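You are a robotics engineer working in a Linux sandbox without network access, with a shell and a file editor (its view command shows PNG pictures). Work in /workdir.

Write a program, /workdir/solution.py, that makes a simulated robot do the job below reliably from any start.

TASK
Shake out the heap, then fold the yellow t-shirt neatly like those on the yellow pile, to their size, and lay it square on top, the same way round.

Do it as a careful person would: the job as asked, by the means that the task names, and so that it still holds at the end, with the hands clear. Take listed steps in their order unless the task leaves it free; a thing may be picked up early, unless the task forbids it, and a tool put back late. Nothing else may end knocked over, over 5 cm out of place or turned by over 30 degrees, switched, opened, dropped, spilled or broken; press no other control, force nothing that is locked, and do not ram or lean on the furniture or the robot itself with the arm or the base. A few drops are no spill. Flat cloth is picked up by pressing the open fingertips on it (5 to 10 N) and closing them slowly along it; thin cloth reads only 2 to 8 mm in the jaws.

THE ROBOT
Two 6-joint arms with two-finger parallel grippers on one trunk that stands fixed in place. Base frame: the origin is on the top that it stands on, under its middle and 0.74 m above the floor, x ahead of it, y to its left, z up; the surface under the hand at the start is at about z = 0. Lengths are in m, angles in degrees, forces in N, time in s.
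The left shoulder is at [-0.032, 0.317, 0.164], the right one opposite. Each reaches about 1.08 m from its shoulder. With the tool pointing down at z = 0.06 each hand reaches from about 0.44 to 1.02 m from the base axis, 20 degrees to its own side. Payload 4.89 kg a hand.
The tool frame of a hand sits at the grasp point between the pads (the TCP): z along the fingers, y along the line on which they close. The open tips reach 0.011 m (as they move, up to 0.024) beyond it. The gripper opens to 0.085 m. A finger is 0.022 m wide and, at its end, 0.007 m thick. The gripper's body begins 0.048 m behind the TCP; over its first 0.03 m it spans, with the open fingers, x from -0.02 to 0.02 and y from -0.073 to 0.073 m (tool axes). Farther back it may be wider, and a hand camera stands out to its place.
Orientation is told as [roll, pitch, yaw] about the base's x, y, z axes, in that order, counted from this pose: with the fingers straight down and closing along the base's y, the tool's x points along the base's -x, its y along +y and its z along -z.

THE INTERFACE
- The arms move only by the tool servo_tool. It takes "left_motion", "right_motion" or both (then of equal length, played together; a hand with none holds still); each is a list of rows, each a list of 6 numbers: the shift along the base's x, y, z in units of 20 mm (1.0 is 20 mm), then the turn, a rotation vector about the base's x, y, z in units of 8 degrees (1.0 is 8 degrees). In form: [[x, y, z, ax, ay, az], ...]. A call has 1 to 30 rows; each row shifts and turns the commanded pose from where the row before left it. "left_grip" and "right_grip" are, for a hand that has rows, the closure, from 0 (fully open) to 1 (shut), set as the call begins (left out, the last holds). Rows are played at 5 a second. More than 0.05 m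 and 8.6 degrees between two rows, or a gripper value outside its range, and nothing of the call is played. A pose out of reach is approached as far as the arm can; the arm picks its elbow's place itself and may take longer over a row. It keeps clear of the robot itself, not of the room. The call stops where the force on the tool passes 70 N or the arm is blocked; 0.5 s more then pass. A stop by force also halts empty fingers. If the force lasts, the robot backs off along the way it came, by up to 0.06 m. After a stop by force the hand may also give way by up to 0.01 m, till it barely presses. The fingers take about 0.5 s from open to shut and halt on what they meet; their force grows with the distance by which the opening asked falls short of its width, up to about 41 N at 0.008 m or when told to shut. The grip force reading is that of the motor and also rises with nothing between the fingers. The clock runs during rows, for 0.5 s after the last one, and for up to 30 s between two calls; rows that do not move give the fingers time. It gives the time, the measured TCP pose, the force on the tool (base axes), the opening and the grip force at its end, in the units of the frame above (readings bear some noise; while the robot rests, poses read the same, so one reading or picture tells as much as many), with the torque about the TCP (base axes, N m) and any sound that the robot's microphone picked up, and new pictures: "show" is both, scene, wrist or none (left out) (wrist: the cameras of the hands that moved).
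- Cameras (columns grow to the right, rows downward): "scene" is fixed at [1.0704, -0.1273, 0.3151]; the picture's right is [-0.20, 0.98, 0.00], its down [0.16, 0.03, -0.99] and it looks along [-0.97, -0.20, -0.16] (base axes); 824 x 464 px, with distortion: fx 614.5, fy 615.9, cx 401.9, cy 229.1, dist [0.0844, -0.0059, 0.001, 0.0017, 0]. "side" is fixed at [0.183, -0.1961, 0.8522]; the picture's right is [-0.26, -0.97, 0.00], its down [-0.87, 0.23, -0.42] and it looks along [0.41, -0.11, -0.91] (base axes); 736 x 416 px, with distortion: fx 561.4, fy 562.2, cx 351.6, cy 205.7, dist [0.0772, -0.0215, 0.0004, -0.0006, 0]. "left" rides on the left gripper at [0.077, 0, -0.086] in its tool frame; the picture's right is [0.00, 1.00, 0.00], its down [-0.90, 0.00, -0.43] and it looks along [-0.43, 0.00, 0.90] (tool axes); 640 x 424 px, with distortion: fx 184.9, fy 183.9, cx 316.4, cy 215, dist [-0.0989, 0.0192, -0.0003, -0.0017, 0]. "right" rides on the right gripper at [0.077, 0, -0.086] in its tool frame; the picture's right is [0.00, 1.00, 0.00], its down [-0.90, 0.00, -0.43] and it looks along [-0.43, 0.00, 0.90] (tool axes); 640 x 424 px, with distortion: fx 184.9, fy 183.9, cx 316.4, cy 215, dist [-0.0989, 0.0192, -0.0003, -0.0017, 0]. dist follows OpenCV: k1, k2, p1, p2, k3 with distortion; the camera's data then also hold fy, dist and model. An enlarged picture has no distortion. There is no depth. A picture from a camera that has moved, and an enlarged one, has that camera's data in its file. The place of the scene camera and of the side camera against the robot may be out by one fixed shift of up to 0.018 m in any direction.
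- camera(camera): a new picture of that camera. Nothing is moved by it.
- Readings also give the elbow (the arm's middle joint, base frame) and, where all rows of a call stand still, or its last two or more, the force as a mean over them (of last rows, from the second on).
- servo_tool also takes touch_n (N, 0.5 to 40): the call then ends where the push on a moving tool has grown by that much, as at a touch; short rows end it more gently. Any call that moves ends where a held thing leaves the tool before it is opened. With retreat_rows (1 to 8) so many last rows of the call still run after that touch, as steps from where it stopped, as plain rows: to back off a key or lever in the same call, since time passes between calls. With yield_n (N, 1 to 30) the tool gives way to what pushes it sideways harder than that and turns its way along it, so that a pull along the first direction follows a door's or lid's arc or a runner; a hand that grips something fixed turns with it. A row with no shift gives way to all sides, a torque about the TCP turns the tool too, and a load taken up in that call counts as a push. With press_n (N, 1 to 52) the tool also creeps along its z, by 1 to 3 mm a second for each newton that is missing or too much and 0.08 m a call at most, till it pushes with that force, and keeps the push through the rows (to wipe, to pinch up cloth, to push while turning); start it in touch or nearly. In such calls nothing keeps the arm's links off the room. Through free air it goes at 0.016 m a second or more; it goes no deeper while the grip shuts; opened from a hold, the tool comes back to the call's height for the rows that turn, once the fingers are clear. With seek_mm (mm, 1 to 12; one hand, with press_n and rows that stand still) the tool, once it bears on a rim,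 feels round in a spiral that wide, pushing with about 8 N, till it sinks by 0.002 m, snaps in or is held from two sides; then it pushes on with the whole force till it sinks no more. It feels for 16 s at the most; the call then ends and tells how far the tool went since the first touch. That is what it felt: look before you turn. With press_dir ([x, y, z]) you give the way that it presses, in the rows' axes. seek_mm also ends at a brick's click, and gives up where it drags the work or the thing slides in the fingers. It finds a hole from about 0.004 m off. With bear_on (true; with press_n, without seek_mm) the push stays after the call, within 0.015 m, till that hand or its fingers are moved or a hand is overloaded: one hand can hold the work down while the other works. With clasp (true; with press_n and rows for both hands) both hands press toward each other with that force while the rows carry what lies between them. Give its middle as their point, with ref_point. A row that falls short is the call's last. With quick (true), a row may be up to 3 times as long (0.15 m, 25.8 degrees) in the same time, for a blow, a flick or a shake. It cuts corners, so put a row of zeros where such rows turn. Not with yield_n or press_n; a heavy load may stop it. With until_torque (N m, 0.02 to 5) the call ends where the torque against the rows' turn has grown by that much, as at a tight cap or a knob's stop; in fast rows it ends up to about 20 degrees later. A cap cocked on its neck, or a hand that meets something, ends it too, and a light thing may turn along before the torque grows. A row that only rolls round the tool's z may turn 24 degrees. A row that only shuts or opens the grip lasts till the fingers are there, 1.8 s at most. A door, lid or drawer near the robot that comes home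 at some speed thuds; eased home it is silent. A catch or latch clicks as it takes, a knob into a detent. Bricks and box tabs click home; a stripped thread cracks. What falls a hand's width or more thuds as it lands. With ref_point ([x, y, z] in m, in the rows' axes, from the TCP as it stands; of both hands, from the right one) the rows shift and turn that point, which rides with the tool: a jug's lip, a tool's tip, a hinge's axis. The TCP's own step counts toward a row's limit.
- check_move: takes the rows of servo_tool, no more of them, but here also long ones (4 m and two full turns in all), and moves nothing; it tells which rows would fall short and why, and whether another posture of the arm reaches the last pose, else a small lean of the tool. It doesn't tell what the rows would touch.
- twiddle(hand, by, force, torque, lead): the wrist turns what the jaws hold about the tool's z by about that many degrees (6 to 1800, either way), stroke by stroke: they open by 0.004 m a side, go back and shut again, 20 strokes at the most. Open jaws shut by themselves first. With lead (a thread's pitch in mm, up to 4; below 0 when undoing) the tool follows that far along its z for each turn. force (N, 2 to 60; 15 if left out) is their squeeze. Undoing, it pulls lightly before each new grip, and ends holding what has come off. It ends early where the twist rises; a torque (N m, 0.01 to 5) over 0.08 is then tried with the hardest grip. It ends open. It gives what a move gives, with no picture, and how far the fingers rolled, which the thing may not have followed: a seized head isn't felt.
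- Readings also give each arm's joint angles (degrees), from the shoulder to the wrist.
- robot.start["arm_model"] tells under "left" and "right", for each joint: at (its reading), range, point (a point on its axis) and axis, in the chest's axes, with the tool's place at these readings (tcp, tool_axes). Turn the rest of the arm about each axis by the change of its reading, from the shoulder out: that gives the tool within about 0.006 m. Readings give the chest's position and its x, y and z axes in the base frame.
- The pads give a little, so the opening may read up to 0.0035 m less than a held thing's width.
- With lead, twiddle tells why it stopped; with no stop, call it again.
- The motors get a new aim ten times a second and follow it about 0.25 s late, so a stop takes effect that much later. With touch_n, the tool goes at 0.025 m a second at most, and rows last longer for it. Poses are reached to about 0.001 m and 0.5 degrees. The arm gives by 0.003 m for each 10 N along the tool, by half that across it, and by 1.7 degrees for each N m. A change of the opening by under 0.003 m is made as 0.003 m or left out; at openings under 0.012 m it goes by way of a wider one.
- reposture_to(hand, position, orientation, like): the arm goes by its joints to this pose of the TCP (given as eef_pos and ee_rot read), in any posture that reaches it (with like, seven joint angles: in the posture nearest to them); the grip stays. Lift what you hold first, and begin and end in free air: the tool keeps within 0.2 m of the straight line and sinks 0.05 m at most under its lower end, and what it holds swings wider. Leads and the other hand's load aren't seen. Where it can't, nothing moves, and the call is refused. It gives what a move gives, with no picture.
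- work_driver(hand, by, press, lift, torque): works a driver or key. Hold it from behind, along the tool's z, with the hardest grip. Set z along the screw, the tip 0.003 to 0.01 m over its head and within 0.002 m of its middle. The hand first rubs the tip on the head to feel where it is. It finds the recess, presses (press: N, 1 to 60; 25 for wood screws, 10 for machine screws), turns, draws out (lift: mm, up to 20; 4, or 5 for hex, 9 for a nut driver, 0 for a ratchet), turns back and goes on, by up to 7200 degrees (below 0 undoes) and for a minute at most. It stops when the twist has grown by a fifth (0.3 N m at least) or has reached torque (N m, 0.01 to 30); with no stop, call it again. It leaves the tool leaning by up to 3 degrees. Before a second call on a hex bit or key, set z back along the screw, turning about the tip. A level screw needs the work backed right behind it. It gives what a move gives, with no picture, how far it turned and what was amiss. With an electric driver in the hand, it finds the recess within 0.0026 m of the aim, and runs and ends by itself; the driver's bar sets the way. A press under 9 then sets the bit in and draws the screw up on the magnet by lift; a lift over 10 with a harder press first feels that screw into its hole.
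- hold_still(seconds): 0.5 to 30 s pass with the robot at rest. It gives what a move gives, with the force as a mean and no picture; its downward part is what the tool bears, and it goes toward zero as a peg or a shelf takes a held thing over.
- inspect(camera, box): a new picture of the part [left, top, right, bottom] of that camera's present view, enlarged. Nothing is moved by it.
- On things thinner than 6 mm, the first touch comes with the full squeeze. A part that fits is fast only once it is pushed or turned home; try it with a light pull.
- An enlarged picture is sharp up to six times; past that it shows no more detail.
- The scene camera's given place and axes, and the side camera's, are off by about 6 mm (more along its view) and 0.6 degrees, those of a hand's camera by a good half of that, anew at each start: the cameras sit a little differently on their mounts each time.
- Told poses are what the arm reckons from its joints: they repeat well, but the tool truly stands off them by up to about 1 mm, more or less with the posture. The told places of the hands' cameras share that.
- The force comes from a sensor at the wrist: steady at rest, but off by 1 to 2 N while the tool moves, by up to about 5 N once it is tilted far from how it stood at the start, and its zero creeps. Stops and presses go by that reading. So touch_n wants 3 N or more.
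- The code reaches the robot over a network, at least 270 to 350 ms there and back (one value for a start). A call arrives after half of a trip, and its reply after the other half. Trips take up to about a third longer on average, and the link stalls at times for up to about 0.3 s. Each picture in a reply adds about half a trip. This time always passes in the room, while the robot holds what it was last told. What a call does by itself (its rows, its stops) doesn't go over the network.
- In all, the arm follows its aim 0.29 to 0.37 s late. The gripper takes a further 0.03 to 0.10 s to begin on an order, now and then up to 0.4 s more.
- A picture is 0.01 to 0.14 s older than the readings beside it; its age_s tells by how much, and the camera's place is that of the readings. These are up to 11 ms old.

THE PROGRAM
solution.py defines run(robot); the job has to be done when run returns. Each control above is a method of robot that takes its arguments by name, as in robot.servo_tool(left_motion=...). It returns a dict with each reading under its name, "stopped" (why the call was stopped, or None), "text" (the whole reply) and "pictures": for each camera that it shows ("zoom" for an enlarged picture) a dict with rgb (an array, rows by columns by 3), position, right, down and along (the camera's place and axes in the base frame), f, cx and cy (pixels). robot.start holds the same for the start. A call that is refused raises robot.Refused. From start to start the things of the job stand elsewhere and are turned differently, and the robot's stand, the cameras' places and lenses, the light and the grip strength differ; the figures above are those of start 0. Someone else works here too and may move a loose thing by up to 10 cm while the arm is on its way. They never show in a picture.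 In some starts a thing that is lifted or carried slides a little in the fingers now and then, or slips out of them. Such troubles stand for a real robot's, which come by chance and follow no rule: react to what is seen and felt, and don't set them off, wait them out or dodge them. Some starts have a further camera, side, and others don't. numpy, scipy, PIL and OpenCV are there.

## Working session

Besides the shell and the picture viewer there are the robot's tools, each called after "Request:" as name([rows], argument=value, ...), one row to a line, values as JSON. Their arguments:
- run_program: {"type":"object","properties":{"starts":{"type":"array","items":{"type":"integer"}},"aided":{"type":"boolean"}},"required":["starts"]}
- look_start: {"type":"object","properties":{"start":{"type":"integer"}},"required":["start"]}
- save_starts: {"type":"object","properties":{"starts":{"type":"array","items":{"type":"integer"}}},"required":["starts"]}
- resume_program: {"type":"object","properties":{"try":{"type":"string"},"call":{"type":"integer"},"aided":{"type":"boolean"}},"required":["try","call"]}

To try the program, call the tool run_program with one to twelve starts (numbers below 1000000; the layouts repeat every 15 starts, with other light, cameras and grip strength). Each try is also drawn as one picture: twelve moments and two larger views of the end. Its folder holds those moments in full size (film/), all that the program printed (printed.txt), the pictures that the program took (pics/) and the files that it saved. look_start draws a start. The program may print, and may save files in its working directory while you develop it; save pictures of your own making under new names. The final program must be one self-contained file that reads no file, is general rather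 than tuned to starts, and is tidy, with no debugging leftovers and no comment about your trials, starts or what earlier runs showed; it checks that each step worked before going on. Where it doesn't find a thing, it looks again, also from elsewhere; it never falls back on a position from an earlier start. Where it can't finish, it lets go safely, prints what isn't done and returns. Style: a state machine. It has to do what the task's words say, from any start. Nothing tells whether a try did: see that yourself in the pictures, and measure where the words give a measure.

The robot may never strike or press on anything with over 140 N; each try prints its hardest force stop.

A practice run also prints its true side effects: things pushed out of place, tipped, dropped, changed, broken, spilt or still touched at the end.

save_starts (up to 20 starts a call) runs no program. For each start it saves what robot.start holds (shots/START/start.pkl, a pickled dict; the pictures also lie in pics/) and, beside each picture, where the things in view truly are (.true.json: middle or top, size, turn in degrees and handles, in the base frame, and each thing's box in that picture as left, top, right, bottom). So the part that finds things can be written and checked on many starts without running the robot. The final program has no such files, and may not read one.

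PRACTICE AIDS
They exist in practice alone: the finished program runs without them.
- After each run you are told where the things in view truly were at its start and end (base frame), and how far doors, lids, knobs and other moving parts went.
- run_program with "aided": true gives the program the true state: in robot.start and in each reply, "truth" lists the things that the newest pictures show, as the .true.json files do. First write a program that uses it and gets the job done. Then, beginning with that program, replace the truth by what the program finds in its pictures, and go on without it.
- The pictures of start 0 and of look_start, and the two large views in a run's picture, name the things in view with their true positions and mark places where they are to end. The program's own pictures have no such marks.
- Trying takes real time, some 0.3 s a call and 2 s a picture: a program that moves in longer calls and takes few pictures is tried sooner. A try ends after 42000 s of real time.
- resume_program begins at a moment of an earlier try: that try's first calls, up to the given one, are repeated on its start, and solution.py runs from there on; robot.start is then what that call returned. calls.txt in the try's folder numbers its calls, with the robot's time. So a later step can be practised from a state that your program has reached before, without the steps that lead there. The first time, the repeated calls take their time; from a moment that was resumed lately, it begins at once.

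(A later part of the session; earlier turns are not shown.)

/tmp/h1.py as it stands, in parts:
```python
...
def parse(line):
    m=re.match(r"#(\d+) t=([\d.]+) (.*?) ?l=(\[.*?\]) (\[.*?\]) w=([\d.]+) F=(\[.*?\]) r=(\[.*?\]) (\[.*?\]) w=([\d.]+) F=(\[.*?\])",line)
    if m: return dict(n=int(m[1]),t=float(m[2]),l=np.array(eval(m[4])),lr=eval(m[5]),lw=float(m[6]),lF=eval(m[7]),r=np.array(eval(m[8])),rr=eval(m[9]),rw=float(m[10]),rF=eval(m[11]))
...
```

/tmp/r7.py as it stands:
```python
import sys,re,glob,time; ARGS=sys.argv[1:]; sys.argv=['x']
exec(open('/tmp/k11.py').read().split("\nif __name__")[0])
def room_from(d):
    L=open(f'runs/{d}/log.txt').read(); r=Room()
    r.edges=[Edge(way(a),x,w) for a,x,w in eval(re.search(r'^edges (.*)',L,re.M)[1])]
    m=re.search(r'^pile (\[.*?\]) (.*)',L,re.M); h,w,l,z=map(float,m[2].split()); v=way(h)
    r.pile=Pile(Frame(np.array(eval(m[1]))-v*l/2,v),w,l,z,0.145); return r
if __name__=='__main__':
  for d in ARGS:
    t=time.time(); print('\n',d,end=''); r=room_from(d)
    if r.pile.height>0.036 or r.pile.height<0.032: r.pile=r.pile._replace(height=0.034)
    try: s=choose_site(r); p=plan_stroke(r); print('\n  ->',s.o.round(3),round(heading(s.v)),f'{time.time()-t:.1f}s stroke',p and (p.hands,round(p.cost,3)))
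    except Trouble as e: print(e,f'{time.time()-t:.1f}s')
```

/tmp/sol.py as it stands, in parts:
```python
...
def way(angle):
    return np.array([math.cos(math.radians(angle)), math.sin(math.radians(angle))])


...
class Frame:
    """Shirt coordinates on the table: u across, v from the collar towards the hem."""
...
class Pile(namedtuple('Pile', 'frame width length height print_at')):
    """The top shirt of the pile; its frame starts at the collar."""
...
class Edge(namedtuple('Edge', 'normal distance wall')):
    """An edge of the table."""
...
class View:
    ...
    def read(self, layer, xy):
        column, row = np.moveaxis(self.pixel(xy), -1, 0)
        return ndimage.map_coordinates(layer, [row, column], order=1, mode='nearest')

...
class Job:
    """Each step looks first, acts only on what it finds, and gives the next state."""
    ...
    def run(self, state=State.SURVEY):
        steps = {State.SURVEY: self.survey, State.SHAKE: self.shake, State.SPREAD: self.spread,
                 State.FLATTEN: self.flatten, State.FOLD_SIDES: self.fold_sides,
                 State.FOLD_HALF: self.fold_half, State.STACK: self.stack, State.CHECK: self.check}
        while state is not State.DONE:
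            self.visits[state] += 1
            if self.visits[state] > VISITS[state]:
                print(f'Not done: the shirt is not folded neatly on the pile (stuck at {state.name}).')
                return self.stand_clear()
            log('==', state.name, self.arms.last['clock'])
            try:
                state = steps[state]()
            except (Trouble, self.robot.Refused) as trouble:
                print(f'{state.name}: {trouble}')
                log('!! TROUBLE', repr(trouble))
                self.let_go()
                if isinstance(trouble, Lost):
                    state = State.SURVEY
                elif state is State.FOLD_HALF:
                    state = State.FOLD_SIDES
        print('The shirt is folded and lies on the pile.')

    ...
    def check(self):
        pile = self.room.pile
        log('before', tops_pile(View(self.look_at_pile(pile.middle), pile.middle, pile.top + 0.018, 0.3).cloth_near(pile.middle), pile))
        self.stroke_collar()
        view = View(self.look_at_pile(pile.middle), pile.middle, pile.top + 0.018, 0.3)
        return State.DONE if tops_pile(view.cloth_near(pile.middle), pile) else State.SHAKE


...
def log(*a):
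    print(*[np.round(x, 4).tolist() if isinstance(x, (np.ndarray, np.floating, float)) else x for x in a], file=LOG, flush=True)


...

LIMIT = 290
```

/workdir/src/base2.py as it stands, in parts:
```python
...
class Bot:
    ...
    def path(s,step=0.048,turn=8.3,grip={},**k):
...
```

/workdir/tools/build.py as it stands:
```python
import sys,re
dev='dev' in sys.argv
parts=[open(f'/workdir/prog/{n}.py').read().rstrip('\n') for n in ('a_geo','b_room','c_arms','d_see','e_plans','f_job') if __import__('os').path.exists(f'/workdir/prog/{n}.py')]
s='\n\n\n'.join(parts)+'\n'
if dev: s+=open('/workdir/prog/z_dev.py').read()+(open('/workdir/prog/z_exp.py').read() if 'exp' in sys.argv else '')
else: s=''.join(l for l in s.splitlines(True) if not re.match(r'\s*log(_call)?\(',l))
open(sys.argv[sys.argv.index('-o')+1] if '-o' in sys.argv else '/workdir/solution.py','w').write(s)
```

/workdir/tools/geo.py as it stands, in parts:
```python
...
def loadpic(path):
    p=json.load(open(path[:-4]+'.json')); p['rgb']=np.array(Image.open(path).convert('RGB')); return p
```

```bash
cd /workdir; ls -la --time-style=full-iso runs/026_start185 runs/026_start180 | head -40; ls -la --time-style=full-iso runs/026_start185/pics | head -8; for d in runs/026_*; do echo $d $(stat -c %y $d/calls.txt | cut -c12-19) $(tail -1 $d/calls.txt | cut -c1-60); done; ls -la --time-style=full-iso prog_v4 | head -5; cat runs/026_start185/printed.txt
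```

```text
runs/026_start180:
total 1352
drwxr-xr-x   4 agent agent    4096 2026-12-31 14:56:28.490773955 +0000 .
drwxr-xr-x 116 agent agent    4096 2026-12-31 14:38:25.206728264 +0000 ..
-rw-r--r--   1 agent agent    1694 1970-01-01 00:00:00.000000000 +0000 calls.txt
drwxr-xr-x   2 agent agent    4096 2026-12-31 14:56:28.454773954 +0000 film
-rw-r--r--   1 agent agent 1220256 1970-01-01 00:00:00.000000000 +0000 film.png
-rw-r--r--   1 agent agent   60380 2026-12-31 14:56:03.646772907 +0000 log.txt
drwxr-xr-x   2 agent agent    4096 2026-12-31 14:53:50.679103185 +0000 pics
-rw-r--r--   1 agent agent     251 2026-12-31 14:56:03.646772907 +0000 printed.txt
-rw-r--r--   1 agent agent   72248 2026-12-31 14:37:45.684759598 +0000 solution.py

runs/026_start185:
total 1300
drwxr-xr-x   4 agent agent    4096 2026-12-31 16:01:28.402938447 +0000 .
drwxr-xr-x 116 agent agent    4096 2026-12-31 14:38:25.206728264 +0000 ..
-rw-r--r--   1 agent agent    1675 1970-01-01 00:00:00.000000000 +0000 calls.txt
drwxr-xr-x   2 agent agent    4096 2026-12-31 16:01:28.390938446 +0000 film
-rw-r--r--   1 agent agent 1180399 1970-01-01 00:00:00.000000000 +0000 film.png
-rw-r--r--   1 agent agent   43745 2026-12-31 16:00:51.546936892 +0000 log.txt
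drwxr-xr-x   2 agent agent    4096 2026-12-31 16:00:51.505165282 +0000 pics
-rw-r--r--   1 agent agent      42 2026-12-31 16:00:51.546936892 +0000 printed.txt
-rw-r--r--   1 agent agent   72248 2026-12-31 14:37:42.220113530 +0000 solution.py
total 9644
drwxr-xr-x 2 agent agent   4096 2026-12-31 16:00:51.505165282 +0000 .
drwxr-xr-x 4 agent agent   4096 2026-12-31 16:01:28.402938447 +0000 ..
-rw-r--r-- 1 agent agent    274 1970-01-01 00:00:00.000000000 +0000 000_left.json
-rw-r--r-- 1 agent agent 363256 1970-01-01 00:00:00.000000000 +0000 000_left.png
-rw-r--r-- 1 agent agent    270 1970-01-01 00:00:00.000000000 +0000 000_right.json
-rw-r--r-- 1 agent agent 282154 1970-01-01 00:00:00.000000000 +0000 000_right.png
-rw-r--r-- 1 agent agent    276 1970-01-01 00:00:00.000000000 +0000 000_scene.json
runs/026_start180 00:00:00 84 292.7 s servo_tool
runs/026_start181 00:00:00 104 290.2 s servo_tool
runs/026_start182 00:00:00 102 290.8 s servo_tool
runs/026_start183 00:00:00 108 291.8 s servo_tool
runs/026_start185 00:00:00 81 215.3 s inspect
runs/026_start186 00:00:00 89 243.2 s inspect
runs/026_start187 00:00:00 79 246.4 s inspect
runs/026_start188 00:00:00 101 292.8 s servo_tool
runs/026_start191 00:00:00 92 249.3 s inspect
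runs/026_start192 00:00:00 81 218.5 s inspect
runs/026_start193 00:00:00 109 291.4 s servo_tool
runs/026_start194 00:00:00 88 244.2 s inspect
total 96
drwxr-xr-x  2 agent agent  4096 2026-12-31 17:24:52.214844216 +0000 .
drwxr-xr-x 14 agent agent  4096 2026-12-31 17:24:52.211149499 +0000 ..
-rw-r--r--  1 agent agent  3430 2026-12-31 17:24:52.213145585 +0000 a_geo.py
-rw-r--r--  1 agent agent 15027 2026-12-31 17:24:52.214973256 +0000 b_room.py
The shirt is folded and lies on the pile.
```

```bash
cd /workdir; for d in runs/026_* runs/024_*; do echo $d $(stat -c %y $d/solution.py | cut -c12-19) $(stat -c %y $d/log.txt | cut -c12-19) $(tail -1 $d/calls.txt | cut -c1-60); done; grep "^==" runs/026_start185/log.txt runs/026_start191/log.txt
```

```text
runs/026_start180 14:37:45 14:56:03 84 292.7 s servo_tool
runs/026_start181 14:38:22 16:25:58 104 290.2 s servo_tool
runs/026_start182 14:38:25 16:30:07 102 290.8 s servo_tool
runs/026_start183 14:38:19 16:24:41 108 291.8 s servo_tool
runs/026_start185 14:37:42 16:00:51 81 215.3 s inspect
runs/026_start186 14:38:21 16:07:53 89 243.2 s inspect
runs/026_start187 14:37:44 15:52:07 79 246.4 s inspect
runs/026_start188 14:37:43 16:32:29 101 292.8 s servo_tool
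runs/026_start191 14:37:42 16:10:46 92 249.3 s inspect
runs/026_start192 14:38:16 16:01:57 81 218.5 s inspect
runs/026_start193 14:37:44 16:31:35 109 291.4 s servo_tool
runs/026_start194 14:38:22 16:09:09 88 244.2 s inspect
runs/024_start165 06:30:30 06:44:24 22 199.7 s servo_tool
runs/024_start166 06:30:06 08:12:24 92 262.9 s servo_tool
runs/024_start167 06:30:25 08:02:55 88 249.0 s servo_tool
runs/024_start168 06:30:08 08:14:10 91 260.6 s servo_tool
runs/024_start169 06:30:30 08:02:33 74 211.7 s inspect
runs/024_start170 06:30:28 07:51:31 63 178.5 s inspect
runs/024_start171 06:30:24 08:11:54 93 263.0 s servo_tool
runs/024_start172 06:30:08 08:14:28 91 260.7 s servo_tool
runs/024_start174 06:30:07 07:35:45 64 174.6 s inspect
runs/024_start176 06:30:07 08:11:59 89 261.6 s servo_tool
runs/024_start178 06:30:05 08:21:18 90 261.6 s servo_tool
runs/024_start179 06:30:30 07:59:37 74 216.5 s inspect
runs/026_start185/log.txt:== SURVEY 0.0
runs/026_start185/log.txt:== SHAKE 35.0
runs/026_start185/log.txt:== SPREAD 62.5
runs/026_start185/log.txt:== FLATTEN 91.5
runs/026_start185/log.txt:== FLATTEN 117.4
runs/026_start185/log.txt:== FOLD_SIDES 120.7
runs/026_start185/log.txt:== FOLD_SIDES 134.7
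runs/026_start185/log.txt:== FOLD_SIDES 150.0
runs/026_start185/log.txt:== FOLD_HALF 152.9
runs/026_start185/log.txt:== STACK 167.7
runs/026_start185/log.txt:== CHECK 211.3
runs/026_start191/log.txt:== SURVEY 0.0
runs/026_start191/log.txt:== SHAKE 37.0
runs/026_start191/log.txt:== SPREAD 64.9
runs/026_start191/log.txt:== FLATTEN 91.7
runs/026_start191/log.txt:== FLATTEN 122.9
runs/026_start191/log.txt:== FLATTEN 147.5
runs/026_start191/log.txt:== FOLD_SIDES 150.6
runs/026_start191/log.txt:== FOLD_SIDES 165.4
runs/026_start191/log.txt:== FOLD_SIDES 181.7
runs/026_start191/log.txt:== FOLD_HALF 186.3
runs/026_start191/log.txt:== STACK 200.9
runs/026_start191/log.txt:== CHECK 245.3
```

```bash
cd /workdir; python - <<'E'
p='prog/f_job.py'; s=open(p).read()
s=s.replace("""            except (Trouble, self.robot.Refused) as trouble:
                print""","""            except (Trouble, self.robot.Refused, ValueError) as trouble:  # also a sight that fits nothing
                print""")
open(p,'w').write(s)
p='prog/z_dev.py'; s=open(p).read()
s=s.replace("LIMIT = 290","LIMIT = 310")
open(p,'w').write(s)
E
python tools/build.py dev -o /tmp/sol.py; python tools/build.py dev; python -c "import ast;ast.parse(open('solution.py').read())"; python /tmp/r7.py 026_start187 026_start182 2>&1 | grep -- "->\|room\|start"; ls /tmp/d*.py
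```

```text
 026_start187
  -> [0.135 0.08 ] -3 28.1s stroke (('left',), np.float64(0.013))
 026_start182
  -> [0.216 0.113] -6 28.8s stroke (('left',), np.float64(0.004))
/tmp/d.py
/tmp/d2.py
/tmp/d3.py
```

```bash
cd /workdir; cat /tmp/d3.py | head -60; python -m pyflakes solution.py 2>&1 | head
```

```text
import sys,glob,os,time; sys.path.insert(0,'/workdir/tools'); os.chdir('/tmp')
from dry import *
from geo import loadpic
os.system('python /workdir/tools/build.py dev exp -o /tmp/sol.py'); sys.path.insert(0,'/tmp')
import sol as S
R='/workdir/runs/'
class D(Dry):
    class Refused(Exception): pass
    def inspect(s,**k):
        o=s.o(); o['pictures']={'zoom':loadpic(s.pics.pop(0))}; return o
z=lambda r:sorted(glob.glob(R+f'{r}/pics/*_zoom.png'))
a=z('021_start155'); print([x[-12:] for x in a])
r=D([0.42,0.301,0.279],[0.444,0.073,0.454],[[]]); r.pics=[a[7],a[8],a[10],a[10]]; r.start=r.o()
t=time.time()
try: S.run(r)
finally: print(time.time()-t,r.t)
python3.13: No module named pyflakes
```

```bash
cd /workdir; cat > /tmp/d4.py <<'E'
import sys,glob,os,time,re; sys.path.insert(0,'/workdir/tools'); os.chdir('/tmp')
from dry import *
from geo import loadpic
os.system('python /workdir/tools/build.py dev -o /tmp/sol.py'); sys.path.insert(0,'/tmp')
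import sol as S
R='/workdir/runs/'
class D(Dry):
    class Refused(Exception): pass
    def inspect(s,**k):
        o=s.o(); o['pictures']={'zoom':loadpic(s.pics.pop(0))}; return o
d='026_start186'
a=sorted(glob.glob(R+f'{d}/pics/*_zoom.png'))
r=D([0.42,0.301,0.279],[0.444,-0.2,0.354],[[]]); r.pics=[a[-1],a[-1]]; r.start=r.o()
j=S.Job(r); L=open(R+d+'/log.txt').read()
j.room.edges=[S.Edge(S.way(a),x,w) for a,x,w in eval(re.search(r'^edges (.*)',L,re.M)[1])]
m=re.search(r'^pile (\[.*?\]) (.*)',L,re.M); h,w,l,z=map(float,m[2].split()); v=S.way(h)
j.room.pile=S.Pile(S.Frame(np.array(eval(m[1]))-v*l/2,v),w,l,z,0.145)
print(j.check())
E
python /tmp/d4.py; tail -20 /tmp/log.txt
```

```text
State.DONE
#1 t=2.3  l=[0.42,0.3,0.28] [0,0,0] w=0.085 F=[0,0,0] r=[0.151,-0.189,0.364] [0,0,0] w=0.085 F=[0,0,0]
#2 inspect
   check [-0.0099, -0.0099, 0.008, -0.0022] -0.0055 0.1279 0.145 0.9163 1.0817
before True
#3 t=7.8  l=[0.42,0.3,0.28] [0,0,0] w=0.085 F=[0,0,0] r=[0.286,-0.153,0.144] [0,30,14] w=0.04499999999999999 F=[0,0,0]
#4 t=10.1  l=[0.42,0.3,0.28] [0,0,0] w=0.085 F=[0,0,0] r=[0.151,-0.189,0.364] [0,0,0] w=0.085 F=[0,0,0]
#5 inspect
   check [-0.0099, -0.0099, 0.008, -0.0022] -0.0055 0.1279 0.145 0.9163 1.0817
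```

Request:
run_program(starts=[195,210,225,197,212,202,217,196,199,204,205,200], aided=true)

```text
start 195: the program ran to its end; ended at 132 s after 56 calls; force stops 0; side effects: none; picture: runs/027_start195/film.png
truly, at the start (base frame, m): yellow t-shirt middle [0.493, -0.418, 0.032], its own corners (two of the hem, then the upper outer ends) [[0.456, -0.348, 0.002], [0.493, -0.41, 0.001], [0.424, -0.504, 0.001], [0.54, -0.336, 0.001]], the middle of its top edge [0.507, -0.504, 0.005], 21% lying open; folded yellow t-shirt middle [0.188, 0.1, 0.031], turned 132.0 degrees; folded yellow t-shirt middle [0.181, 0.093, 0.01], turned 129.0 degrees; light switch rocker middle [0.399, -0.944, 0.453], turned to 7.0 degrees (shut -7.0, open 7.0)
truly, at the end (base frame, m): yellow t-shirt middle [0.417, -0.241, 0.013], its own corners (two of the hem, then the upper outer ends) [[0.425, -0.235, 0.008], [0.444, -0.456, 0.002], [0.484, -0.394, 0.001], [0.364, -0.061, 0.001]], the middle of its top edge [0.488, -0.207, 0.002], 39% lying open; folded yellow t-shirt middle [0.188, 0.1, 0.031], turned 132.0 degrees; folded yellow t-shirt middle [0.181, 0.093, 0.01], turned 129.0 degrees
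truly, parts that move: light switch rocker turns from -7 (shut) to 7 (open) degrees: 7 at the start, 7 to 7 on the way, 7 at the end
SPREAD: no free way
SPREAD: no free way
SPREAD: no free way
SPREAD: no free way
SPREAD: no free way
SPREAD: no free way
SPREAD: no free way
SPREAD: no free way
SPREAD: no free way
SPREAD: no free way
SPREAD: no free way
SPREAD: no free way
SPREAD: no free way
Not done: the shirt is not folded neatly on the pile (stuck at SPREAD).

start 210: the program ran to its end; ended at 126 s after 56 calls; force stops 0; side effects: none; picture: runs/027_start210/film.png
truly, at the start (base frame, m): yellow t-shirt middle [0.493, -0.418, 0.032], its own corners (two of the hem, then the upper outer ends) [[0.456, -0.348, 0.002], [0.493, -0.41, 0.001], [0.424, -0.504, 0.001], [0.54, -0.336, 0.001]], the middle of its top edge [0.507, -0.504, 0.005], 21% lying open; folded yellow t-shirt middle [0.188, 0.1, 0.031], turned 132.0 degrees; folded yellow t-shirt middle [0.181, 0.093, 0.01], turned 129.0 degrees
truly, at the end (base frame, m): yellow t-shirt middle [0.421, -0.246, 0.014], its own corners (two of the hem, then the upper outer ends) [[0.415, -0.229, 0.002], [0.426, -0.466, 0.006], [0.452, -0.404, 0.001], [0.411, -0.056, 0.001]], the middle of its top edge [0.454, -0.237, 0.011], 40% lying open; folded yellow t-shirt middle [0.188, 0.1, 0.031], turned 132.0 degrees; folded yellow t-shirt middle [0.181, 0.093, 0.01], turned 129.0 degrees
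SPREAD: no free way
SPREAD: no free way
SPREAD: no free way
SPREAD: no free way
SPREAD: no free way
SPREAD: no free way
SPREAD: no free way
SPREAD: no free way
SPREAD: no free way
SPREAD: no free way
SPREAD: no free way
SPREAD: no free way
SPREAD: no free way
Not done: the shirt is not folded neatly on the pile (stuck at SPREAD).

start 225: the program ran to its end; ended at 129 s after 56 calls; force stops 0; side effects: none; picture: runs/027_start225/film.png
truly, at the start (base frame, m): yellow t-shirt middle [0.493, -0.418, 0.032], its own corners (two of the hem, then the upper outer ends) [[0.456, -0.348, 0.002], [0.493, -0.41, 0.001], [0.424, -0.504, 0.001], [0.54, -0.336, 0.001]], the middle of its top edge [0.507, -0.504, 0.005], 21% lying open; folded yellow t-shirt middle [0.188, 0.1, 0.031], turned 132.0 degrees; folded yellow t-shirt middle [0.181, 0.093, 0.01], turned 129.0 degrees; light switch rocker middle [0.399, -0.944, 0.453], turned to 7.0 degrees (shut -7.0, open 7.0)
truly, at the end (base frame, m): yellow t-shirt middle [0.419, -0.263, 0.012], its own corners (two of the hem, then the upper outer ends) [[0.434, -0.243, 0.004], [0.42, -0.477, 0.002], [0.447, -0.437, 0.001], [0.411, -0.07, 0.001]], the middle of its top edge [0.455, -0.273, 0.016], 40% lying open; folded yellow t-shirt middle [0.188, 0.1, 0.031], turned 132.0 degrees; folded yellow t-shirt middle [0.181, 0.093, 0.01], turned 129.0 degrees
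truly, parts that move: light switch rocker turns from -7 (shut) to 7 (open) degrees: 7 at the start, 7 to 7 on the way, 7 at the end
SPREAD: no free way
SPREAD: no free way
SPREAD: no free way
SPREAD: no free way
SPREAD: no free way
SPREAD: no free way
SPREAD: no free way
SPREAD: no free way
SPREAD: no free way
SPREAD: no free way
SPREAD: no free way
SPREAD: no free way
SPREAD: no free way
Not done: the shirt is not folded neatly on the pile (stuck at SPREAD).

start 197: the program ran to its end; ended at 253 s after 83 calls; force stops 0; side effects: none; picture: runs/027_start197/film.png
truly, at the start (base frame, m): yellow t-shirt middle [0.26, 0.381, 0.032], its own corners (two of the hem, then the upper outer ends) [[0.277, 0.303, 0.001], [0.258, 0.373, 0.001], [0.351, 0.444, 0.001], [0.192, 0.315, 0.001]], the middle of its top edge [0.271, 0.467, 0.005], 21% lying open
truly, at the end (base frame, m): yellow t-shirt middle [0.108, -0.236, 0.057], its own corners (two of the hem, then the upper outer ends) [[0.187, -0.206, 0.051], [0.183, -0.273, 0.05], [0.115, -0.289, 0.058], [0.117, -0.199, 0.05]], the middle of its top edge [0.2, -0.248, 0.048], 25% lying open; folded yellow t-shirt middle [0.12, -0.236, 0.031], turned -96.0 degrees; folded yellow t-shirt middle [0.13, -0.239, 0.01], turned -99.0 degrees
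The shirt is folded and lies on the pile.

start 212: the program ran to its end; ended at 264 s after 89 calls; force stops 0; side effects: none; picture: runs/027_start212/film.png
truly, at the start (base frame, m): yellow t-shirt middle [0.26, 0.381, 0.032], its own corners (two of the hem, then the upper outer ends) [[0.277, 0.303, 0.001], [0.258, 0.373, 0.001], [0.351, 0.444, 0.001], [0.192, 0.315, 0.001]], the middle of its top edge [0.271, 0.467, 0.005], 21% lying open; light switch rocker middle [0.736, 0.65, 0.453], turned to 7.0 degrees (shut -7.0, open 7.0)
truly, at the end (base frame, m): yellow t-shirt middle [0.108, -0.233, 0.055], its own corners (two of the hem, then the upper outer ends) [[0.2, -0.21, 0.052], [0.18, -0.265, 0.055], [0.102, -0.271, 0.052], [0.157, -0.178, 0.052]], the middle of its top edge [0.215, -0.237, 0.057], 26% lying open; folded yellow t-shirt middle [0.12, -0.236, 0.031], turned -96.0 degrees; folded yellow t-shirt middle [0.13, -0.239, 0.01], turned -99.0 degrees
truly, parts that move: light switch rocker turns from -7 (shut) to 7 (open) degrees: 7 at the start, 7 to 7 on the way, 7 at the end
CHECK: no free way
CHECK: no free way
CHECK: no free way
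CHECK: no free way
CHECK: no free way
Not done: the shirt is not folded neatly on the pile (stuck at CHECK).

start 202: the program ran to its end; ended at 311 s after 97 calls; force stops 0; side effects: tee is still touched; picture: runs/027_start202/film.png
truly, at the start (base frame, m): yellow t-shirt middle [0.292, 0.421, 0.032], its own corners (two of the hem, then the upper outer ends) [[0.296, 0.342, 0.001], [0.288, 0.414, 0.001], [0.39, 0.471, 0.001], [0.215, 0.366, 0.001]], the middle of its top edge [0.314, 0.505, 0.005], 21% lying open; light switch rocker middle [0.636, 0.7, 0.453], turned to 7.0 degrees (shut -7.0, open 7.0)
truly, at the end (base frame, m): yellow t-shirt middle [0.374, 0.314, 0.427], its own corners (two of the hem, then the upper outer ends) [[0.405, 0.293, 0.354], [0.32, 0.333, 0.287], [0.358, 0.241, 0.287], [0.387, 0.352, 0.435]], the middle of its top edge [0.39, 0.325, 0.333], 11% lying open; light switch rocker middle [0.636, 0.7, 0.453], turned to 7.0 degrees (shut -7.0, open 7.0)
truly, parts that move: light switch rocker turns from -7 (shut) to 7 (open) degrees: 7 at the start, 7 to 7 on the way, 7 at the end
time cap

start 217: the program ran to its end; ended at 311 s after 100 calls; force stops 0; side effects: none; picture: runs/027_start217/film.png
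truly, at the start (base frame, m): yellow t-shirt middle [0.292, 0.421, 0.032], its own corners (two of the hem, then the upper outer ends) [[0.296, 0.342, 0.001], [0.288, 0.414, 0.001], [0.39, 0.471, 0.001], [0.215, 0.366, 0.001]], the middle of its top edge [0.314, 0.505, 0.005], 21% lying open
truly, at the end (base frame, m): yellow t-shirt middle [0.34, -0.069, 0.019], its own corners (two of the hem, then the upper outer ends) [[0.376, 0.038, 0.002], [0.303, 0.051, 0.001], [0.323, -0.073, 0.032], [0.387, -0.012, 0.012]], the middle of its top edge [0.317, -0.004, 0.002], 24% lying open; folded yellow t-shirt middle [0.024, -0.176, 0.031], turned -103.0 degrees; folded yellow t-shirt middle [0.034, -0.177, 0.01], turned -105.0 degrees
time cap

start 196: the program ran to its end; ended at 316 s after 116 calls; force stops 0; side effects: tee is still touched; picture: runs/027_start196/film.png
truly, at the start (base frame, m): yellow t-shirt middle [0.282, 0.352, 0.032], its own corners (two of the hem, then the upper outer ends) [[0.301, 0.275, 0.001], [0.28, 0.345, 0.001], [0.37, 0.419, 0.001], [0.217, 0.284, 0.001]], the middle of its top edge [0.289, 0.439, 0.005], 21% lying open
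truly, at the end (base frame, m): yellow t-shirt middle [0.398, 0.086, 0.005], its own corners (two of the hem, then the upper outer ends) [[0.61, 0.238, 0.002], [0.609, -0.077, 0.008], [0.343, -0.015, 0.026], [0.363, 0.207, 0.028]], the middle of its top edge [0.324, 0.095, 0.01], 73% lying open; folded yellow t-shirt middle [0.164, -0.223, 0.01], turned -112.0 degrees; folded yellow t-shirt middle [0.154, -0.226, 0.031], turned -109.0 degrees
time cap

start 199: the program ran to its end; ended at 262 s after 94 calls; force stops 0; side effects: none; picture: runs/027_start199/film.png
truly, at the start (base frame, m): yellow t-shirt middle [0.269, 0.396, 0.032], its own corners (two of the hem, then the upper outer ends) [[0.261, 0.317, 0.001], [0.265, 0.39, 0.001], [0.375, 0.429, 0.001], [0.184, 0.355, 0.001]], the middle of its top edge [0.305, 0.476, 0.005], 21% lying open
truly, at the end (base frame, m): yellow t-shirt middle [0.142, -0.19, 0.055], its own corners (two of the hem, then the upper outer ends) [[0.232, -0.135, 0.056], [0.229, -0.23, 0.051], [0.163, -0.156, 0.069], [0.196, -0.155, 0.066]], the middle of its top edge [0.246, -0.18, 0.043], 27% lying open; folded yellow t-shirt middle [0.158, -0.193, 0.031], turned -91.0 degrees; folded yellow t-shirt middle [0.168, -0.191, 0.01], turned -94.0 degrees
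The shirt is folded and lies on the pile.

start 204: the program ran to its end; ended at 230 s after 82 calls; force stops 0; side effects: none; picture: runs/027_start204/film.png
truly, at the start (base frame, m): yellow t-shirt middle [0.374, 0.414, 0.032], its own corners (two of the hem, then the upper outer ends) [[0.399, 0.339, 0.001], [0.373, 0.407, 0.001], [0.457, 0.488, 0.001], [0.314, 0.341, 0.001]], the middle of its top edge [0.374, 0.502, 0.005], 21% lying open; folded yellow t-shirt middle [0.131, -0.193, 0.031], turned -93.0 degrees
truly, at the end (base frame, m): yellow t-shirt middle [0.108, -0.195, 0.056], its own corners (two of the hem, then the upper outer ends) [[0.196, -0.157, 0.052], [0.193, -0.23, 0.055], [0.101, -0.222, 0.058], [0.136, -0.144, 0.054]], the middle of its top edge [0.219, -0.189, 0.043], 26% lying open; folded yellow t-shirt middle [0.131, -0.193, 0.031], turned -93.0 degrees; folded yellow t-shirt middle [0.141, -0.193, 0.01], turned -96.0 degrees
The shirt is folded and lies on the pile.

start 205: the program ran to its end; ended at 311 s after 113 calls; force stops 0; side effects: tee is still touched; picture: runs/027_start205/film.png
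truly, at the start (base frame, m): yellow t-shirt middle [0.375, 0.391, 0.032], its own corners (two of the hem, then the upper outer ends) [[0.36, 0.313, 0.001], [0.37, 0.385, 0.001], [0.483, 0.415, 0.001], [0.287, 0.357, 0.001]], the middle of its top edge [0.418, 0.467, 0.005], 21% lying open; light switch rocker middle [0.736, 0.7, 0.453], turned to 7.0 degrees (shut -7.0, open 7.0)
truly, at the end (base frame, m): yellow t-shirt middle [0.477, -0.016, 0.017], its own corners (two of the hem, then the upper outer ends) [[0.465, 0.09, 0.002], [0.366, 0.072, 0.011], [0.375, -0.002, 0.001], [0.593, 0.107, 0.002]], the middle of its top edge [0.445, 0.053, 0.012], 33% lying open; folded yellow t-shirt middle [0.152, -0.183, 0.031], turned -97.0 degrees; folded yellow t-shirt middle [0.162, -0.187, 0.01], turned -100.0 degrees
truly, parts that move: light switch rocker turns from -7 (shut) to 7 (open) degrees: 7 at the start, 7 to 7 on the way, 7 at the end
time cap

start 200: the program ran to its end; ended at 222 s after 84 calls; force stops 0; side effects: none; picture: runs/027_start200/film.png
truly, at the start (base frame, m): yellow t-shirt middle [0.409, 0.423, 0.032], its own corners (two of the hem, then the upper outer ends) [[0.413, 0.344, 0.001], [0.405, 0.416, 0.001], [0.507, 0.473, 0.001], [0.332, 0.368, 0.001]], the middle of its top edge [0.431, 0.507, 0.005], 21% lying open
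truly, at the end (base frame, m): yellow t-shirt middle [0.109, -0.198, 0.055], its own corners (two of the hem, then the upper outer ends) [[0.196, -0.17, 0.051], [0.191, -0.24, 0.051], [0.103, -0.204, 0.058], [0.105, -0.181, 0.063]], the middle of its top edge [0.218, -0.201, 0.044], 27% lying open; folded yellow t-shirt middle [0.121, -0.191, 0.031], turned -97.0 degrees; folded yellow t-shirt middle [0.131, -0.195, 0.01], turned -100.0 degrees
The shirt is folded and lies on the pile.
```

```bash
cd /workdir; for s in 196 197 199 200 202 204 205 212 217; do echo "--- $s"; grep -v "TRUTH\|^#\|rehearse\|^site\|floor\|left behind" runs/027_start$s/log.txt | cut -c1-170 | sed -n '5,200p'; done
```

```text
--- 196
chosen [0.235, 0.0869] 0.821
== SHAKE 49.9
== SPREAD 90.2
line [0.463, -0.1279] [0.513, 0.3421] 0.4727
== FLATTEN 116.5
see 0.0028 0.0084 0.0427 0.0182 0.0 0.25 -0.8559 170.799
hold hem False [0.235, 0.0869] 0.821 0.0
== FLATTEN 145.0
see 0.0013 0.0014 -0.0004 0.4427 0.317 0.0 2.479 2.4613
== FOLD_SIDES 148.0
   collar 0.0016 [-0.0001, -0.0002] 0.1301
   sides 0.442 [(0.145, 0.144), (0.188, 0.197), (0.2, 0.192), (0.162, 0.166), (0.16, 0.164), (0.155, 0.162)]
   marks 1 [[0.1167, 0.179, 0.0981], [0.422, 0.141, 0.1111]]
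== FOLD_SIDES 161.6
   collar 0.0012 [-0.0035, 0.0016] -1.8154
   sides 0.4447 [(0.089, 0.13), (0.091, 0.19), (0.094, 0.192), (0.1, 0.155), (0.108, 0.151), (0.12, 0.147)]
   marks 1 [[0.4247, 0.112, 0.1111]]
== FOLD_SIDES 174.4
   collar 0.0016 [-0.0024, 0.0045] -4.7964
   sides 0.4467 [(0.094, 0.119), (0.098, 0.182), (0.102, 0.19), (0.109, 0.148), (0.12, 0.139), (0.129, 0.131)]
   marks 1 [[0.4267, 0.115, 0.1111]]
== FOLD_SIDES 186.5
   collar 0.0017 [-0.0023, 0.0036] -6.5834
   sides 0.4487 [(0.095, 0.111), (0.102, 0.175), (0.106, 0.187), (0.116, 0.14), (0.127, 0.13), (0.135, 0.12)]
   marks 1 [[0.4287, 0.123, 0.0911]]
== FOLD_SIDES 199.0
   collar 0.0017 [-0.0009, 0.0014] -7.4183
   sides 0.4507 [(0.097, 0.108), (0.103, 0.172), (0.109, 0.186), (0.116, 0.139), (0.122, 0.127), (0.108, 0.115)]
   marks -1 [[0.1205, 0.171, 0.0891]]
== FOLD_SIDES 214.2
   collar 0.0021 [-0.0001, 0.0002] -7.0903
   sides 0.4487 [(0.098, 0.075), (0.104, 0.081), (0.11, 0.083), (0.119, 0.084), (0.123, 0.088), (0.112, 0.092)]
== FOLD_HALF 217.0
== STACK 235.5
   collar 0.0018 [-0.0094, 0.0085] -4.4943
   packet 0.2497 [0.171, 0.195, 0.2, 0.209, 0.213] 0.8578
== SHAKE 241.3
pile again (array([ 0.1532, -0.2237]), 160.3, 0.186, 0.221)
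== SPREAD 265.4
line [0.461, -0.1299] [0.577, 0.2141] 0.363
== FLATTEN 292.2
see 0.0061 0.0025 0.0753 0.1871 0.0 0.9717 179.7514 -149.1961
hold shoulders True [0.235, 0.0869] 0.821 0.0033
--- 197
chosen [0.2255, 0.0548] 4.0531
== SHAKE 45.8
== SPREAD 87.9
line [0.457, -0.1456] [0.477, 0.3224] 0.4684
== FLATTEN 114.7
see 0.0023 0.0092 0.0548 0.0201 0.0 0.3583 1.3111 171.8309
hold hem False [0.2255, 0.0548] 4.0531 0.0001
== FLATTEN 139.8
see 0.0017 0.0012 -0.011 0.4433 0.322 0.0 4.577 3.2322
== FOLD_SIDES 142.9
   collar 0.0013 [0.0001, -0.0004] -0.9695
   sides 0.443 [(0.151, 0.135), (0.198, 0.191), (0.21, 0.207), (0.165, 0.161), (0.165, 0.16), (0.163, 0.159)]
   marks 1 [[0.1163, 0.19, 0.1037], [0.423, 0.146, 0.1107]]
== FOLD_SIDES 157.1
   collar 0.0013 [0.0018, 0.0035] -1.0509
   sides 0.4457 [(0.096, 0.129), (0.097, 0.188), (0.097, 0.201), (0.101, 0.155), (0.103, 0.153), (0.107, 0.149)]
   marks -1 [[0.1233, 0.182, 0.0948], [0.4257, 0.134, 0.0922]]
== FOLD_SIDES 171.1
   collar 0.0014 [0.0047, 0.0081] -0.1705
   sides 0.4393 [(0.096, 0.086), (0.096, 0.088), (0.094, 0.088), (0.094, 0.091), (0.092, 0.093), (0.089, 0.09)]
== FOLD_HALF 176.3
== STACK 189.0
   collar 0.0012 [-0.003, 0.0079] -1.0141
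   packet 0.2477 [0.179, 0.186, 0.187, 0.186, 0.183] 0.9397
pile again (array([ 0.1185, -0.2327]), 174.2, 0.186, 0.22)
== CHECK 239.5
   check [-0.0071, 0.0066, 0.0039, -0.0012] -0.0017 0.1477 0.1466 0.9212 1.0817
before True
   check [-0.0072, 0.0066, 0.0041, -0.0015] 0.0005 0.1423 0.1466 0.9215 1.15
--- 199
chosen [0.235, 0.16] -0.0
== SHAKE 37.3
== SPREAD 76.1
line [0.459, -0.058] [0.503, 0.422] 0.482
== FLATTEN 99.9
see 0.0073 0.0023 -0.089 0.1913 0.0 0.9283 -179.3152 140.1122
hold shoulders True [0.235, 0.16] -0.0 0.0041
== FLATTEN 128.5
see 0.0012 0.008 0.0031 0.3622 0.0 0.0 0.8729 -6.6252
hold hem False [0.235, 0.16] -0.0 0.0
== FLATTEN 152.4
see 0.0018 0.0025 -0.0129 0.4371 0.309 0.0 -0.211 -1.1053
== FOLD_SIDES 155.5
   collar 0.0024 [0.0008, 0.0018] -1.2639
   sides 0.434 [(0.159, 0.141), (0.23, 0.172), (0.213, 0.161), (0.161, 0.152), (0.158, 0.157), (0.152, 0.157)]
   marks 1 [[0.1311, 0.218, 0.1], [0.414, 0.139, 0.107]]
== FOLD_SIDES 174.1
   collar 0.0022 [-0.0059, 0.006] -2.9614
   sides 0.434 [(0.096, 0.13), (0.098, 0.167), (0.101, 0.155), (0.104, 0.143), (0.108, 0.143), (0.115, 0.138)]
   marks -1 [[0.0912, 0.156, 0.0877], [0.414, 0.122, 0.087]]
== FOLD_SIDES 188.2
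   collar 0.0021 [-0.0017, 0.001] -3.1532
   sides 0.4377 [(0.097, 0.08), (0.099, 0.084), (0.1, 0.083), (0.1, 0.087), (0.103, 0.088), (0.108, 0.079)]
== FOLD_HALF 191.2
== STACK 205.8
   collar 0.002 [-0.0081, 0.0119] -2.1325
   packet 0.242 [0.177, 0.182, 0.186, 0.187, 0.185] 0.9327
pile again (array([ 0.1544, -0.192 ]), 180.0, 0.178, 0.214)
== CHECK 249.2
   check [-0.005, 0.009, 0.009, 0.007] 0.0014 0.1427 0.142 0.9165 1.1167
before True
   check [-0.005, 0.007, 0.009, 0.007] 0.0016 0.1418 0.142 0.9208 1.1333
--- 200
chosen [0.2265, 0.0751] -6.7098
== SHAKE 36.2
== SPREAD 62.8
line [0.415, -0.1646] [0.531, 0.2934] 0.4725
== FLATTEN 89.1
see 0.0017 0.0082 -0.0525 0.0203 0.0 0.375 -11.7696 177.4978
hold hem False [0.2265, 0.0751] -6.7098 0.0006
== FLATTEN 114.3
see 0.001 0.0016 0.003 0.4372 0.311 0.0 -7.0959 -5.9575
== FOLD_SIDES 117.4
   collar 0.0018 [-0.0, -0.0004] 0.6272
   sides 0.4363 [(0.136, 0.143), (0.205, 0.195), (0.189, 0.204), (0.164, 0.159), (0.161, 0.16), (0.155, 0.156)]
   marks 1 [[0.1104, 0.194, 0.1013], [0.4163, 0.142, 0.1083]]
== FOLD_SIDES 128.8
   collar 0.0017 [-0.0013, 0.0024] -0.2351
   sides 0.4397 [(0.092, 0.134), (0.098, 0.189), (0.098, 0.2), (0.103, 0.151), (0.11, 0.149), (0.111, 0.145)]
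   marks -1 [[0.1171, 0.18, 0.0898], [0.4197, 0.13, 0.0883]]
== FOLD_SIDES 143.8
   collar 0.002 [0.0031, 0.003] -0.2429
   sides 0.4393 [(0.092, 0.078), (0.096, 0.081), (0.095, 0.08), (0.096, 0.083), (0.1, 0.084), (0.096, 0.086)]
== FOLD_HALF 148.3
== STACK 163.9
   collar 0.0015 [-0.0008, 0.0129] 2.35
   packet 0.245 [0.171, 0.183, 0.186, 0.187, 0.188] 0.9264
pile again (array([ 0.1181, -0.1902]), 173.4, 0.18, 0.217)
== CHECK 208.4
   check [-0.0153, 0.0011, -0.0028, 0.0038] -0.0033 0.137 0.144 0.9052 1.155
before True
   check [-0.0161, -0.0073, -0.0015, -0.0014] -0.0035 0.1292 0.144 0.9066 1.18
--- 202
chosen [0.1353, 0.0808] -2.875
== SHAKE 49.7
== SPREAD 102.4
line [0.339, -0.1443] [0.331, 0.3157] 0.4601
== FLATTEN 127.2
see 0.0028 0.0095 0.0489 0.0195 0.0 0.2033 -4.5606 166.5551
hold hem False [0.1353, 0.0808] -2.875 0.0002
== FLATTEN 155.3
see 0.0021 0.001 0.0013 0.4306 0.307 0.0 -2.8674 -2.2689
== FOLD_SIDES 158.5
   collar 0.0011 [-0.0, 0.0001] 0.5147
   sides 0.4307 [(0.145, 0.151), (0.207, 0.195), (0.206, 0.197), (0.156, 0.16), (0.154, 0.159), (0.152, 0.155)]
   marks 1 [[0.1382, 0.196, 0.102], [0.4107, 0.139, 0.109]]
== FOLD_SIDES 173.2
   collar 0.0014 [-0.0058, 0.0008] -0.917
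   sides 0.442 [(0.102, 0.135), (0.1, 0.192), (0.1, 0.19), (0.103, 0.152), (0.107, 0.148), (0.112, 0.142)]
   marks -1 [[0.1109, 0.18, 0.0897], [0.422, 0.12, 0.089]]
== FOLD_SIDES 193.2
   collar 0.0024 [-0.0041, -0.002] -2.5942
   sides 0.445 [(0.1, 0.071), (0.102, 0.074), (0.101, 0.074), (0.103, 0.077), (0.107, 0.08), (0.111, 0.08)]
== FOLD_HALF 196.1
== STACK 212.5
   collar 0.002 [-0.0056, 0.0141] -0.213
   packet 0.2387 [0.175, 0.18, 0.178, 0.179, 0.179] 0.9207
pile again (array([ 0.0216, -0.1758]), 167.1, 0.182, 0.219)
== CHECK 258.0
   check [-0.0142, -0.0127, -0.0029, -0.0028] -0.0047 0.1375 0.1459 0.8721 1.1083
before True
   check [-0.0132, -0.0147, -0.0, -0.003] 0.0042 0.094 0.1459 0.8987 1.1383
== SHAKE 281.2
--- 204
chosen [0.2352, 0.0891] -2.4367
== SHAKE 38.6
== SPREAD 70.9
line [0.445, -0.1402] [0.437, 0.3218] 0.4621
== FLATTEN 95.3
see 0.0016 0.0115 -0.0968 0.3107 0.144 0.2633 -4.0181 4.5237
hold hem False [0.2352, 0.0891] -2.4367 0.0002
== FLATTEN 120.5
see 0.0018 0.0016 -0.0043 0.4373 0.312 0.0 -2.629 -2.9692
== FOLD_SIDES 124.4
   collar 0.002 [-0.0002, 0.0001] -0.2261
   sides 0.4363 [(0.152, 0.147), (0.193, 0.188), (0.187, 0.19), (0.16, 0.162), (0.159, 0.163), (0.156, 0.156)]
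   marks 1 [[0.1103, 0.182, 0.0946], [0.4163, 0.138, 0.1076]]
== FOLD_SIDES 136.5
   collar 0.0016 [-0.0006, 0.0045] -1.7781
   sides 0.438 [(0.086, 0.13), (0.092, 0.186), (0.094, 0.184), (0.097, 0.153), (0.099, 0.15), (0.098, 0.144)]
   marks -1 [[0.1094, 0.172, 0.093], [0.418, 0.128, 0.0876]]
== FOLD_SIDES 151.0
   collar 0.0021 [0.011, 0.0064] 0.5837
   sides 0.4397 [(0.085, 0.085), (0.089, 0.087), (0.086, 0.087), (0.085, 0.09), (0.084, 0.093), (0.078, 0.093)]
== FOLD_HALF 155.4
== STACK 171.6
   collar 0.0018 [0.0039, 0.0085] 1.6248
   packet 0.2433 [0.169, 0.175, 0.173, 0.175, 0.175] 0.9433
pile again (array([ 0.1272, -0.1922]), 177.1, 0.179, 0.216)
== CHECK 216.1
   check [-0.0077, 0.0078, -0.0024, 0.0157] 0.001 0.146 0.144 0.9458 1.1683
before True
   check [-0.0077, 0.0078, -0.0013, 0.0157] 0.001 0.1461 0.144 0.9386 1.1717
--- 205
chosen [0.2353, 0.0692] 2.875
== SHAKE 33.9
== SPREAD 64.8
line [0.477, -0.1417] [0.449, 0.3103] 0.4529
== FLATTEN 89.1
see 0.0094 0.0022 0.0405 0.2844 0.0 1.0617 -172.919 152.6907
hold shoulders True [0.2353, 0.0692] 2.875 0.0031
== FLATTEN 120.3
see 0.0019 0.0111 -0.2215 0.1895 0.0 0.0 0.3538 -82.811
hold hem False [0.2353, 0.0692] 2.875 0.0
== FLATTEN 145.4
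see 0.0018 0.0026 -0.0111 0.4365 0.311 0.0 2.4824 2.4106
== FOLD_SIDES 148.6
   collar 0.0026 [0.0002, 0.0021] -0.2279
   sides 0.433 [(0.142, 0.143), (0.165, 0.189), (0.178, 0.198), (0.156, 0.155), (0.157, 0.155), (0.156, 0.157)]
   marks 1 [[0.1482, 0.164, 0.0958], [0.413, 0.138, 0.1088]]
== FOLD_SIDES 161.9
   collar 0.0023 [0.0, 0.0029] -1.5326
   sides 0.4347 [(0.103, 0.133), (0.106, 0.185), (0.104, 0.192), (0.106, 0.147), (0.108, 0.146), (0.108, 0.144)]
   marks -1 [[0.1108, 0.172, 0.0858], [0.4147, 0.13, 0.0888]]
== FOLD_SIDES 176.5
   collar 0.0027 [0.0079, 0.0032] -0.3802
   sides 0.439 [(0.109, 0.08), (0.107, 0.081), (0.102, 0.082), (0.099, 0.088), (0.096, 0.093), (0.087, 0.093)]
== FOLD_HALF 180.8
== STACK 201.0
   collar 0.0022 [-0.0194, 0.0129] -3.2927
   packet 0.24 [0.186, 0.189, 0.187, 0.185, 0.183] 0.9301
pile again (array([ 0.1493, -0.1828]), 173.7, 0.181, 0.218)
== CHECK 243.1
   check [-0.0029, 0.0054, 0.0082, 0.0067] 0.0117 0.1384 0.1455 0.9359 1.1483
before True
   check [-0.0011, -0.0171, 0.0148, -0.0028] 0.0192 0.0826 0.1455 0.9156 0.9817
== SHAKE 256.1
== SPREAD 295.9
line [0.453, -0.1417] [0.605, 0.1063] 0.2909
== SHAKE 298.8
pile again (array([ 0.1494, -0.1824]), 173.7, 0.181, 0.218)
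--- 212
chosen [0.2262, 0.0327] -6.0725
== SHAKE 48.3
== SPREAD 105.7
line [0.425, -0.2085] [0.469, 0.2495] 0.4601
== FLATTEN 130.2
see 0.0023 0.009 -0.0745 0.0252 0.0 0.5167 -8.0868 -176.991
hold hem False [0.2262, 0.0327] -6.0725 0.0004
== FLATTEN 153.1
see 0.0014 0.0017 -0.0078 0.4429 0.317 0.0 -5.8806 -6.3681
== FOLD_SIDES 156.2
   collar 0.0022 [-0.0001, 0.0002] -1.1599
   sides 0.4407 [(0.149, 0.145), (0.192, 0.186), (0.208, 0.19), (0.162, 0.162), (0.16, 0.16), (0.158, 0.158)]
   marks 1 [[0.1463, 0.194, 0.1019], [0.4207, 0.141, 0.1089]]
== FOLD_SIDES 168.3
   collar 0.0017 [0.0033, 0.0074] -0.5128
   sides 0.4353 [(0.092, 0.141), (0.092, 0.182), (0.091, 0.186), (0.095, 0.155), (0.097, 0.153), (0.099, 0.149)]
   marks -1 [[0.1096, 0.169, 0.0959], [0.4153, 0.136, 0.0926]]
== FOLD_SIDES 183.0
   collar 0.002 [-0.0035, 0.0061] -1.3067
   sides 0.4367 [(0.094, 0.084), (0.093, 0.083), (0.091, 0.083), (0.092, 0.086), (0.091, 0.091), (0.088, 0.09)]
== FOLD_HALF 187.1
== STACK 201.6
   collar 0.0018 [-0.0107, 0.0112] -2.4248
   packet 0.245 [0.175, 0.18, 0.184, 0.183, 0.18] 0.9323
pile again (array([ 0.1194, -0.234 ]), 173.9, 0.182, 0.215)
== CHECK 246.8
   check [-0.0025, 0.006, 0.001, 0.0021] -0.0001 0.1433 0.144 0.9213 0.94
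before True
!! TROUBLE Trouble('no free way')
== CHECK 252.6
   check [-0.0029, 0.006, 0.001, 0.0021] -0.0002 0.1432 0.144 0.9209 0.9417
before True
!! TROUBLE Trouble('no free way')
== CHECK 254.6
   check [-0.0027, 0.006, 0.001, 0.0021] -0.0001 0.1433 0.144 0.9216 0.94
before True
!! TROUBLE Trouble('no free way')
== CHECK 256.5
   check [-0.0025, 0.006, 0.001, 0.0021] -0.0001 0.1432 0.144 0.9209 0.9433
before True
!! TROUBLE Trouble('no free way')
== CHECK 258.5
   check [-0.0025, 0.006, 0.001, 0.0021] -0.0002 0.1431 0.144 0.921 0.9483
before True
!! TROUBLE Trouble('no free way')
--- 217
chosen [0.1353, 0.0819] -3.1726
== SHAKE 41.3
== SPREAD 90.0
line [0.343, -0.1503] [0.367, 0.3217] 0.4726
== FLATTEN 116.2
see 0.0016 0.0126 -0.0927 0.3182 0.0 0.025 -2.8562 4.6055
hold hem False [0.1353, 0.0819] -3.1726 0.0001
== FLATTEN 140.7
see 0.0014 0.0019 0.0016 0.4483 0.319 0.0 -3.9836 -3.6753
== FOLD_SIDES 143.7
   collar 0.0024 [-0.0001, 0.0005] -0.2131
   sides 0.447 [(0.148, 0.151), (0.199, 0.196), (0.207, 0.198), (0.163, 0.164), (0.161, 0.164), (0.158, 0.161)]
   marks 1 [[0.1233, 0.193, 0.0997], [0.427, 0.141, 0.1067]]
== FOLD_SIDES 156.1
   collar 0.0015 [-0.004, 0.0117] -2.1625
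   sides 0.4357 [(0.092, 0.134), (0.095, 0.183), (0.095, 0.184), (0.103, 0.149), (0.105, 0.144), (0.109, 0.138)]
   marks -1 [[0.1109, 0.171, 0.09], [0.4157, 0.122, 0.0867]]
== FOLD_SIDES 174.2
   collar 0.0021 [0.0017, -0.0021] -3.251
   sides 0.4363 [(0.095, 0.074), (0.095, 0.076), (0.094, 0.077), (0.097, 0.08), (0.097, 0.083), (0.1, 0.082)]
== FOLD_HALF 178.5
== STACK 192.8
   collar 0.0022 [0.0014, 0.0042] 0.5024
   packet 0.2457 [0.179, 0.189, 0.189, 0.186, 0.185] 0.9326
pile again (array([ 0.0216, -0.1759]), 167.7, 0.177, 0.213)
== CHECK 249.7
   check [-0.0093, -0.001, 0.009, -0.0027] -0.0067 0.1315 0.1424 0.8953 1.0367
before True
   check [-0.0094, -0.023, 0.0095, -0.0023] -0.0022 0.0892 0.1424 0.8425 1.055
== SHAKE 269.1
== SPREAD 305.1
line [0.389, -0.1703] [0.297, 0.0637] 0.2514
== SHAKE 307.9
```

```bash
cd /workdir; cat tools/m10.py; python tools/m10.py view/r27.png 027_start{197,212,202,217,199,204,205,200}
```

```text
import sys,glob,re;sys.path.insert(0,'tools')
from geo import *
# usage: m10.py out run... : packet on table, pile before, pile after (by call numbers in the log)
out=sys.argv[1]; rows=[]; res=0.0012
for d in sys.argv[2:]:
    L=open(f'runs/{d}/log.txt').read()
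    m=re.search(r'^pile \[([-\d.]+), ([-\d.]+)\]',L,re.M); c=np.array([float(m[1]),float(m[2])])
    ins=[(mm.start()) for mm in re.finditer(r'^#\d+ inspect',L,re.M)]
    fs=sorted(glob.glob(f'runs/{d}/pics/*_zoom.png'))
    ims=[]
    for key,z in (('   packet',0.012),('   check',0.06)):
        k=L.find(key)
        if k<0: ims.append(np.zeros((266,250,3),np.uint8)); continue
        p=loadpic(fs[sum(i<k for i in ins)-1]); cc=c
        if z<0.05:
            t=re.findall(r"'yellow t-shirt','centre': \[([-\d.]+),([-\d.]+)",L[:k]); cc=np.array(t[-1],float) if t else np.array(p['position'][:2])+(0.08,0)
        im=ortho(p,cc[0]-0.16,cc[0]+0.17,cc[1]-0.15,cc[1]+0.16,res,z)[:266,:250].copy()
        cv2.putText(im,d[4:].replace('start',''),(2,12),0,.45,(255,0,0)); ims.append(im)
    rows.append(np.hstack(ims))
while len(rows)%3: rows.append(0*rows[0])
Image.fromarray(np.vstack([np.hstack(rows[i:i+3]) for i in range(0,len(rows),3)])).save(out)
```

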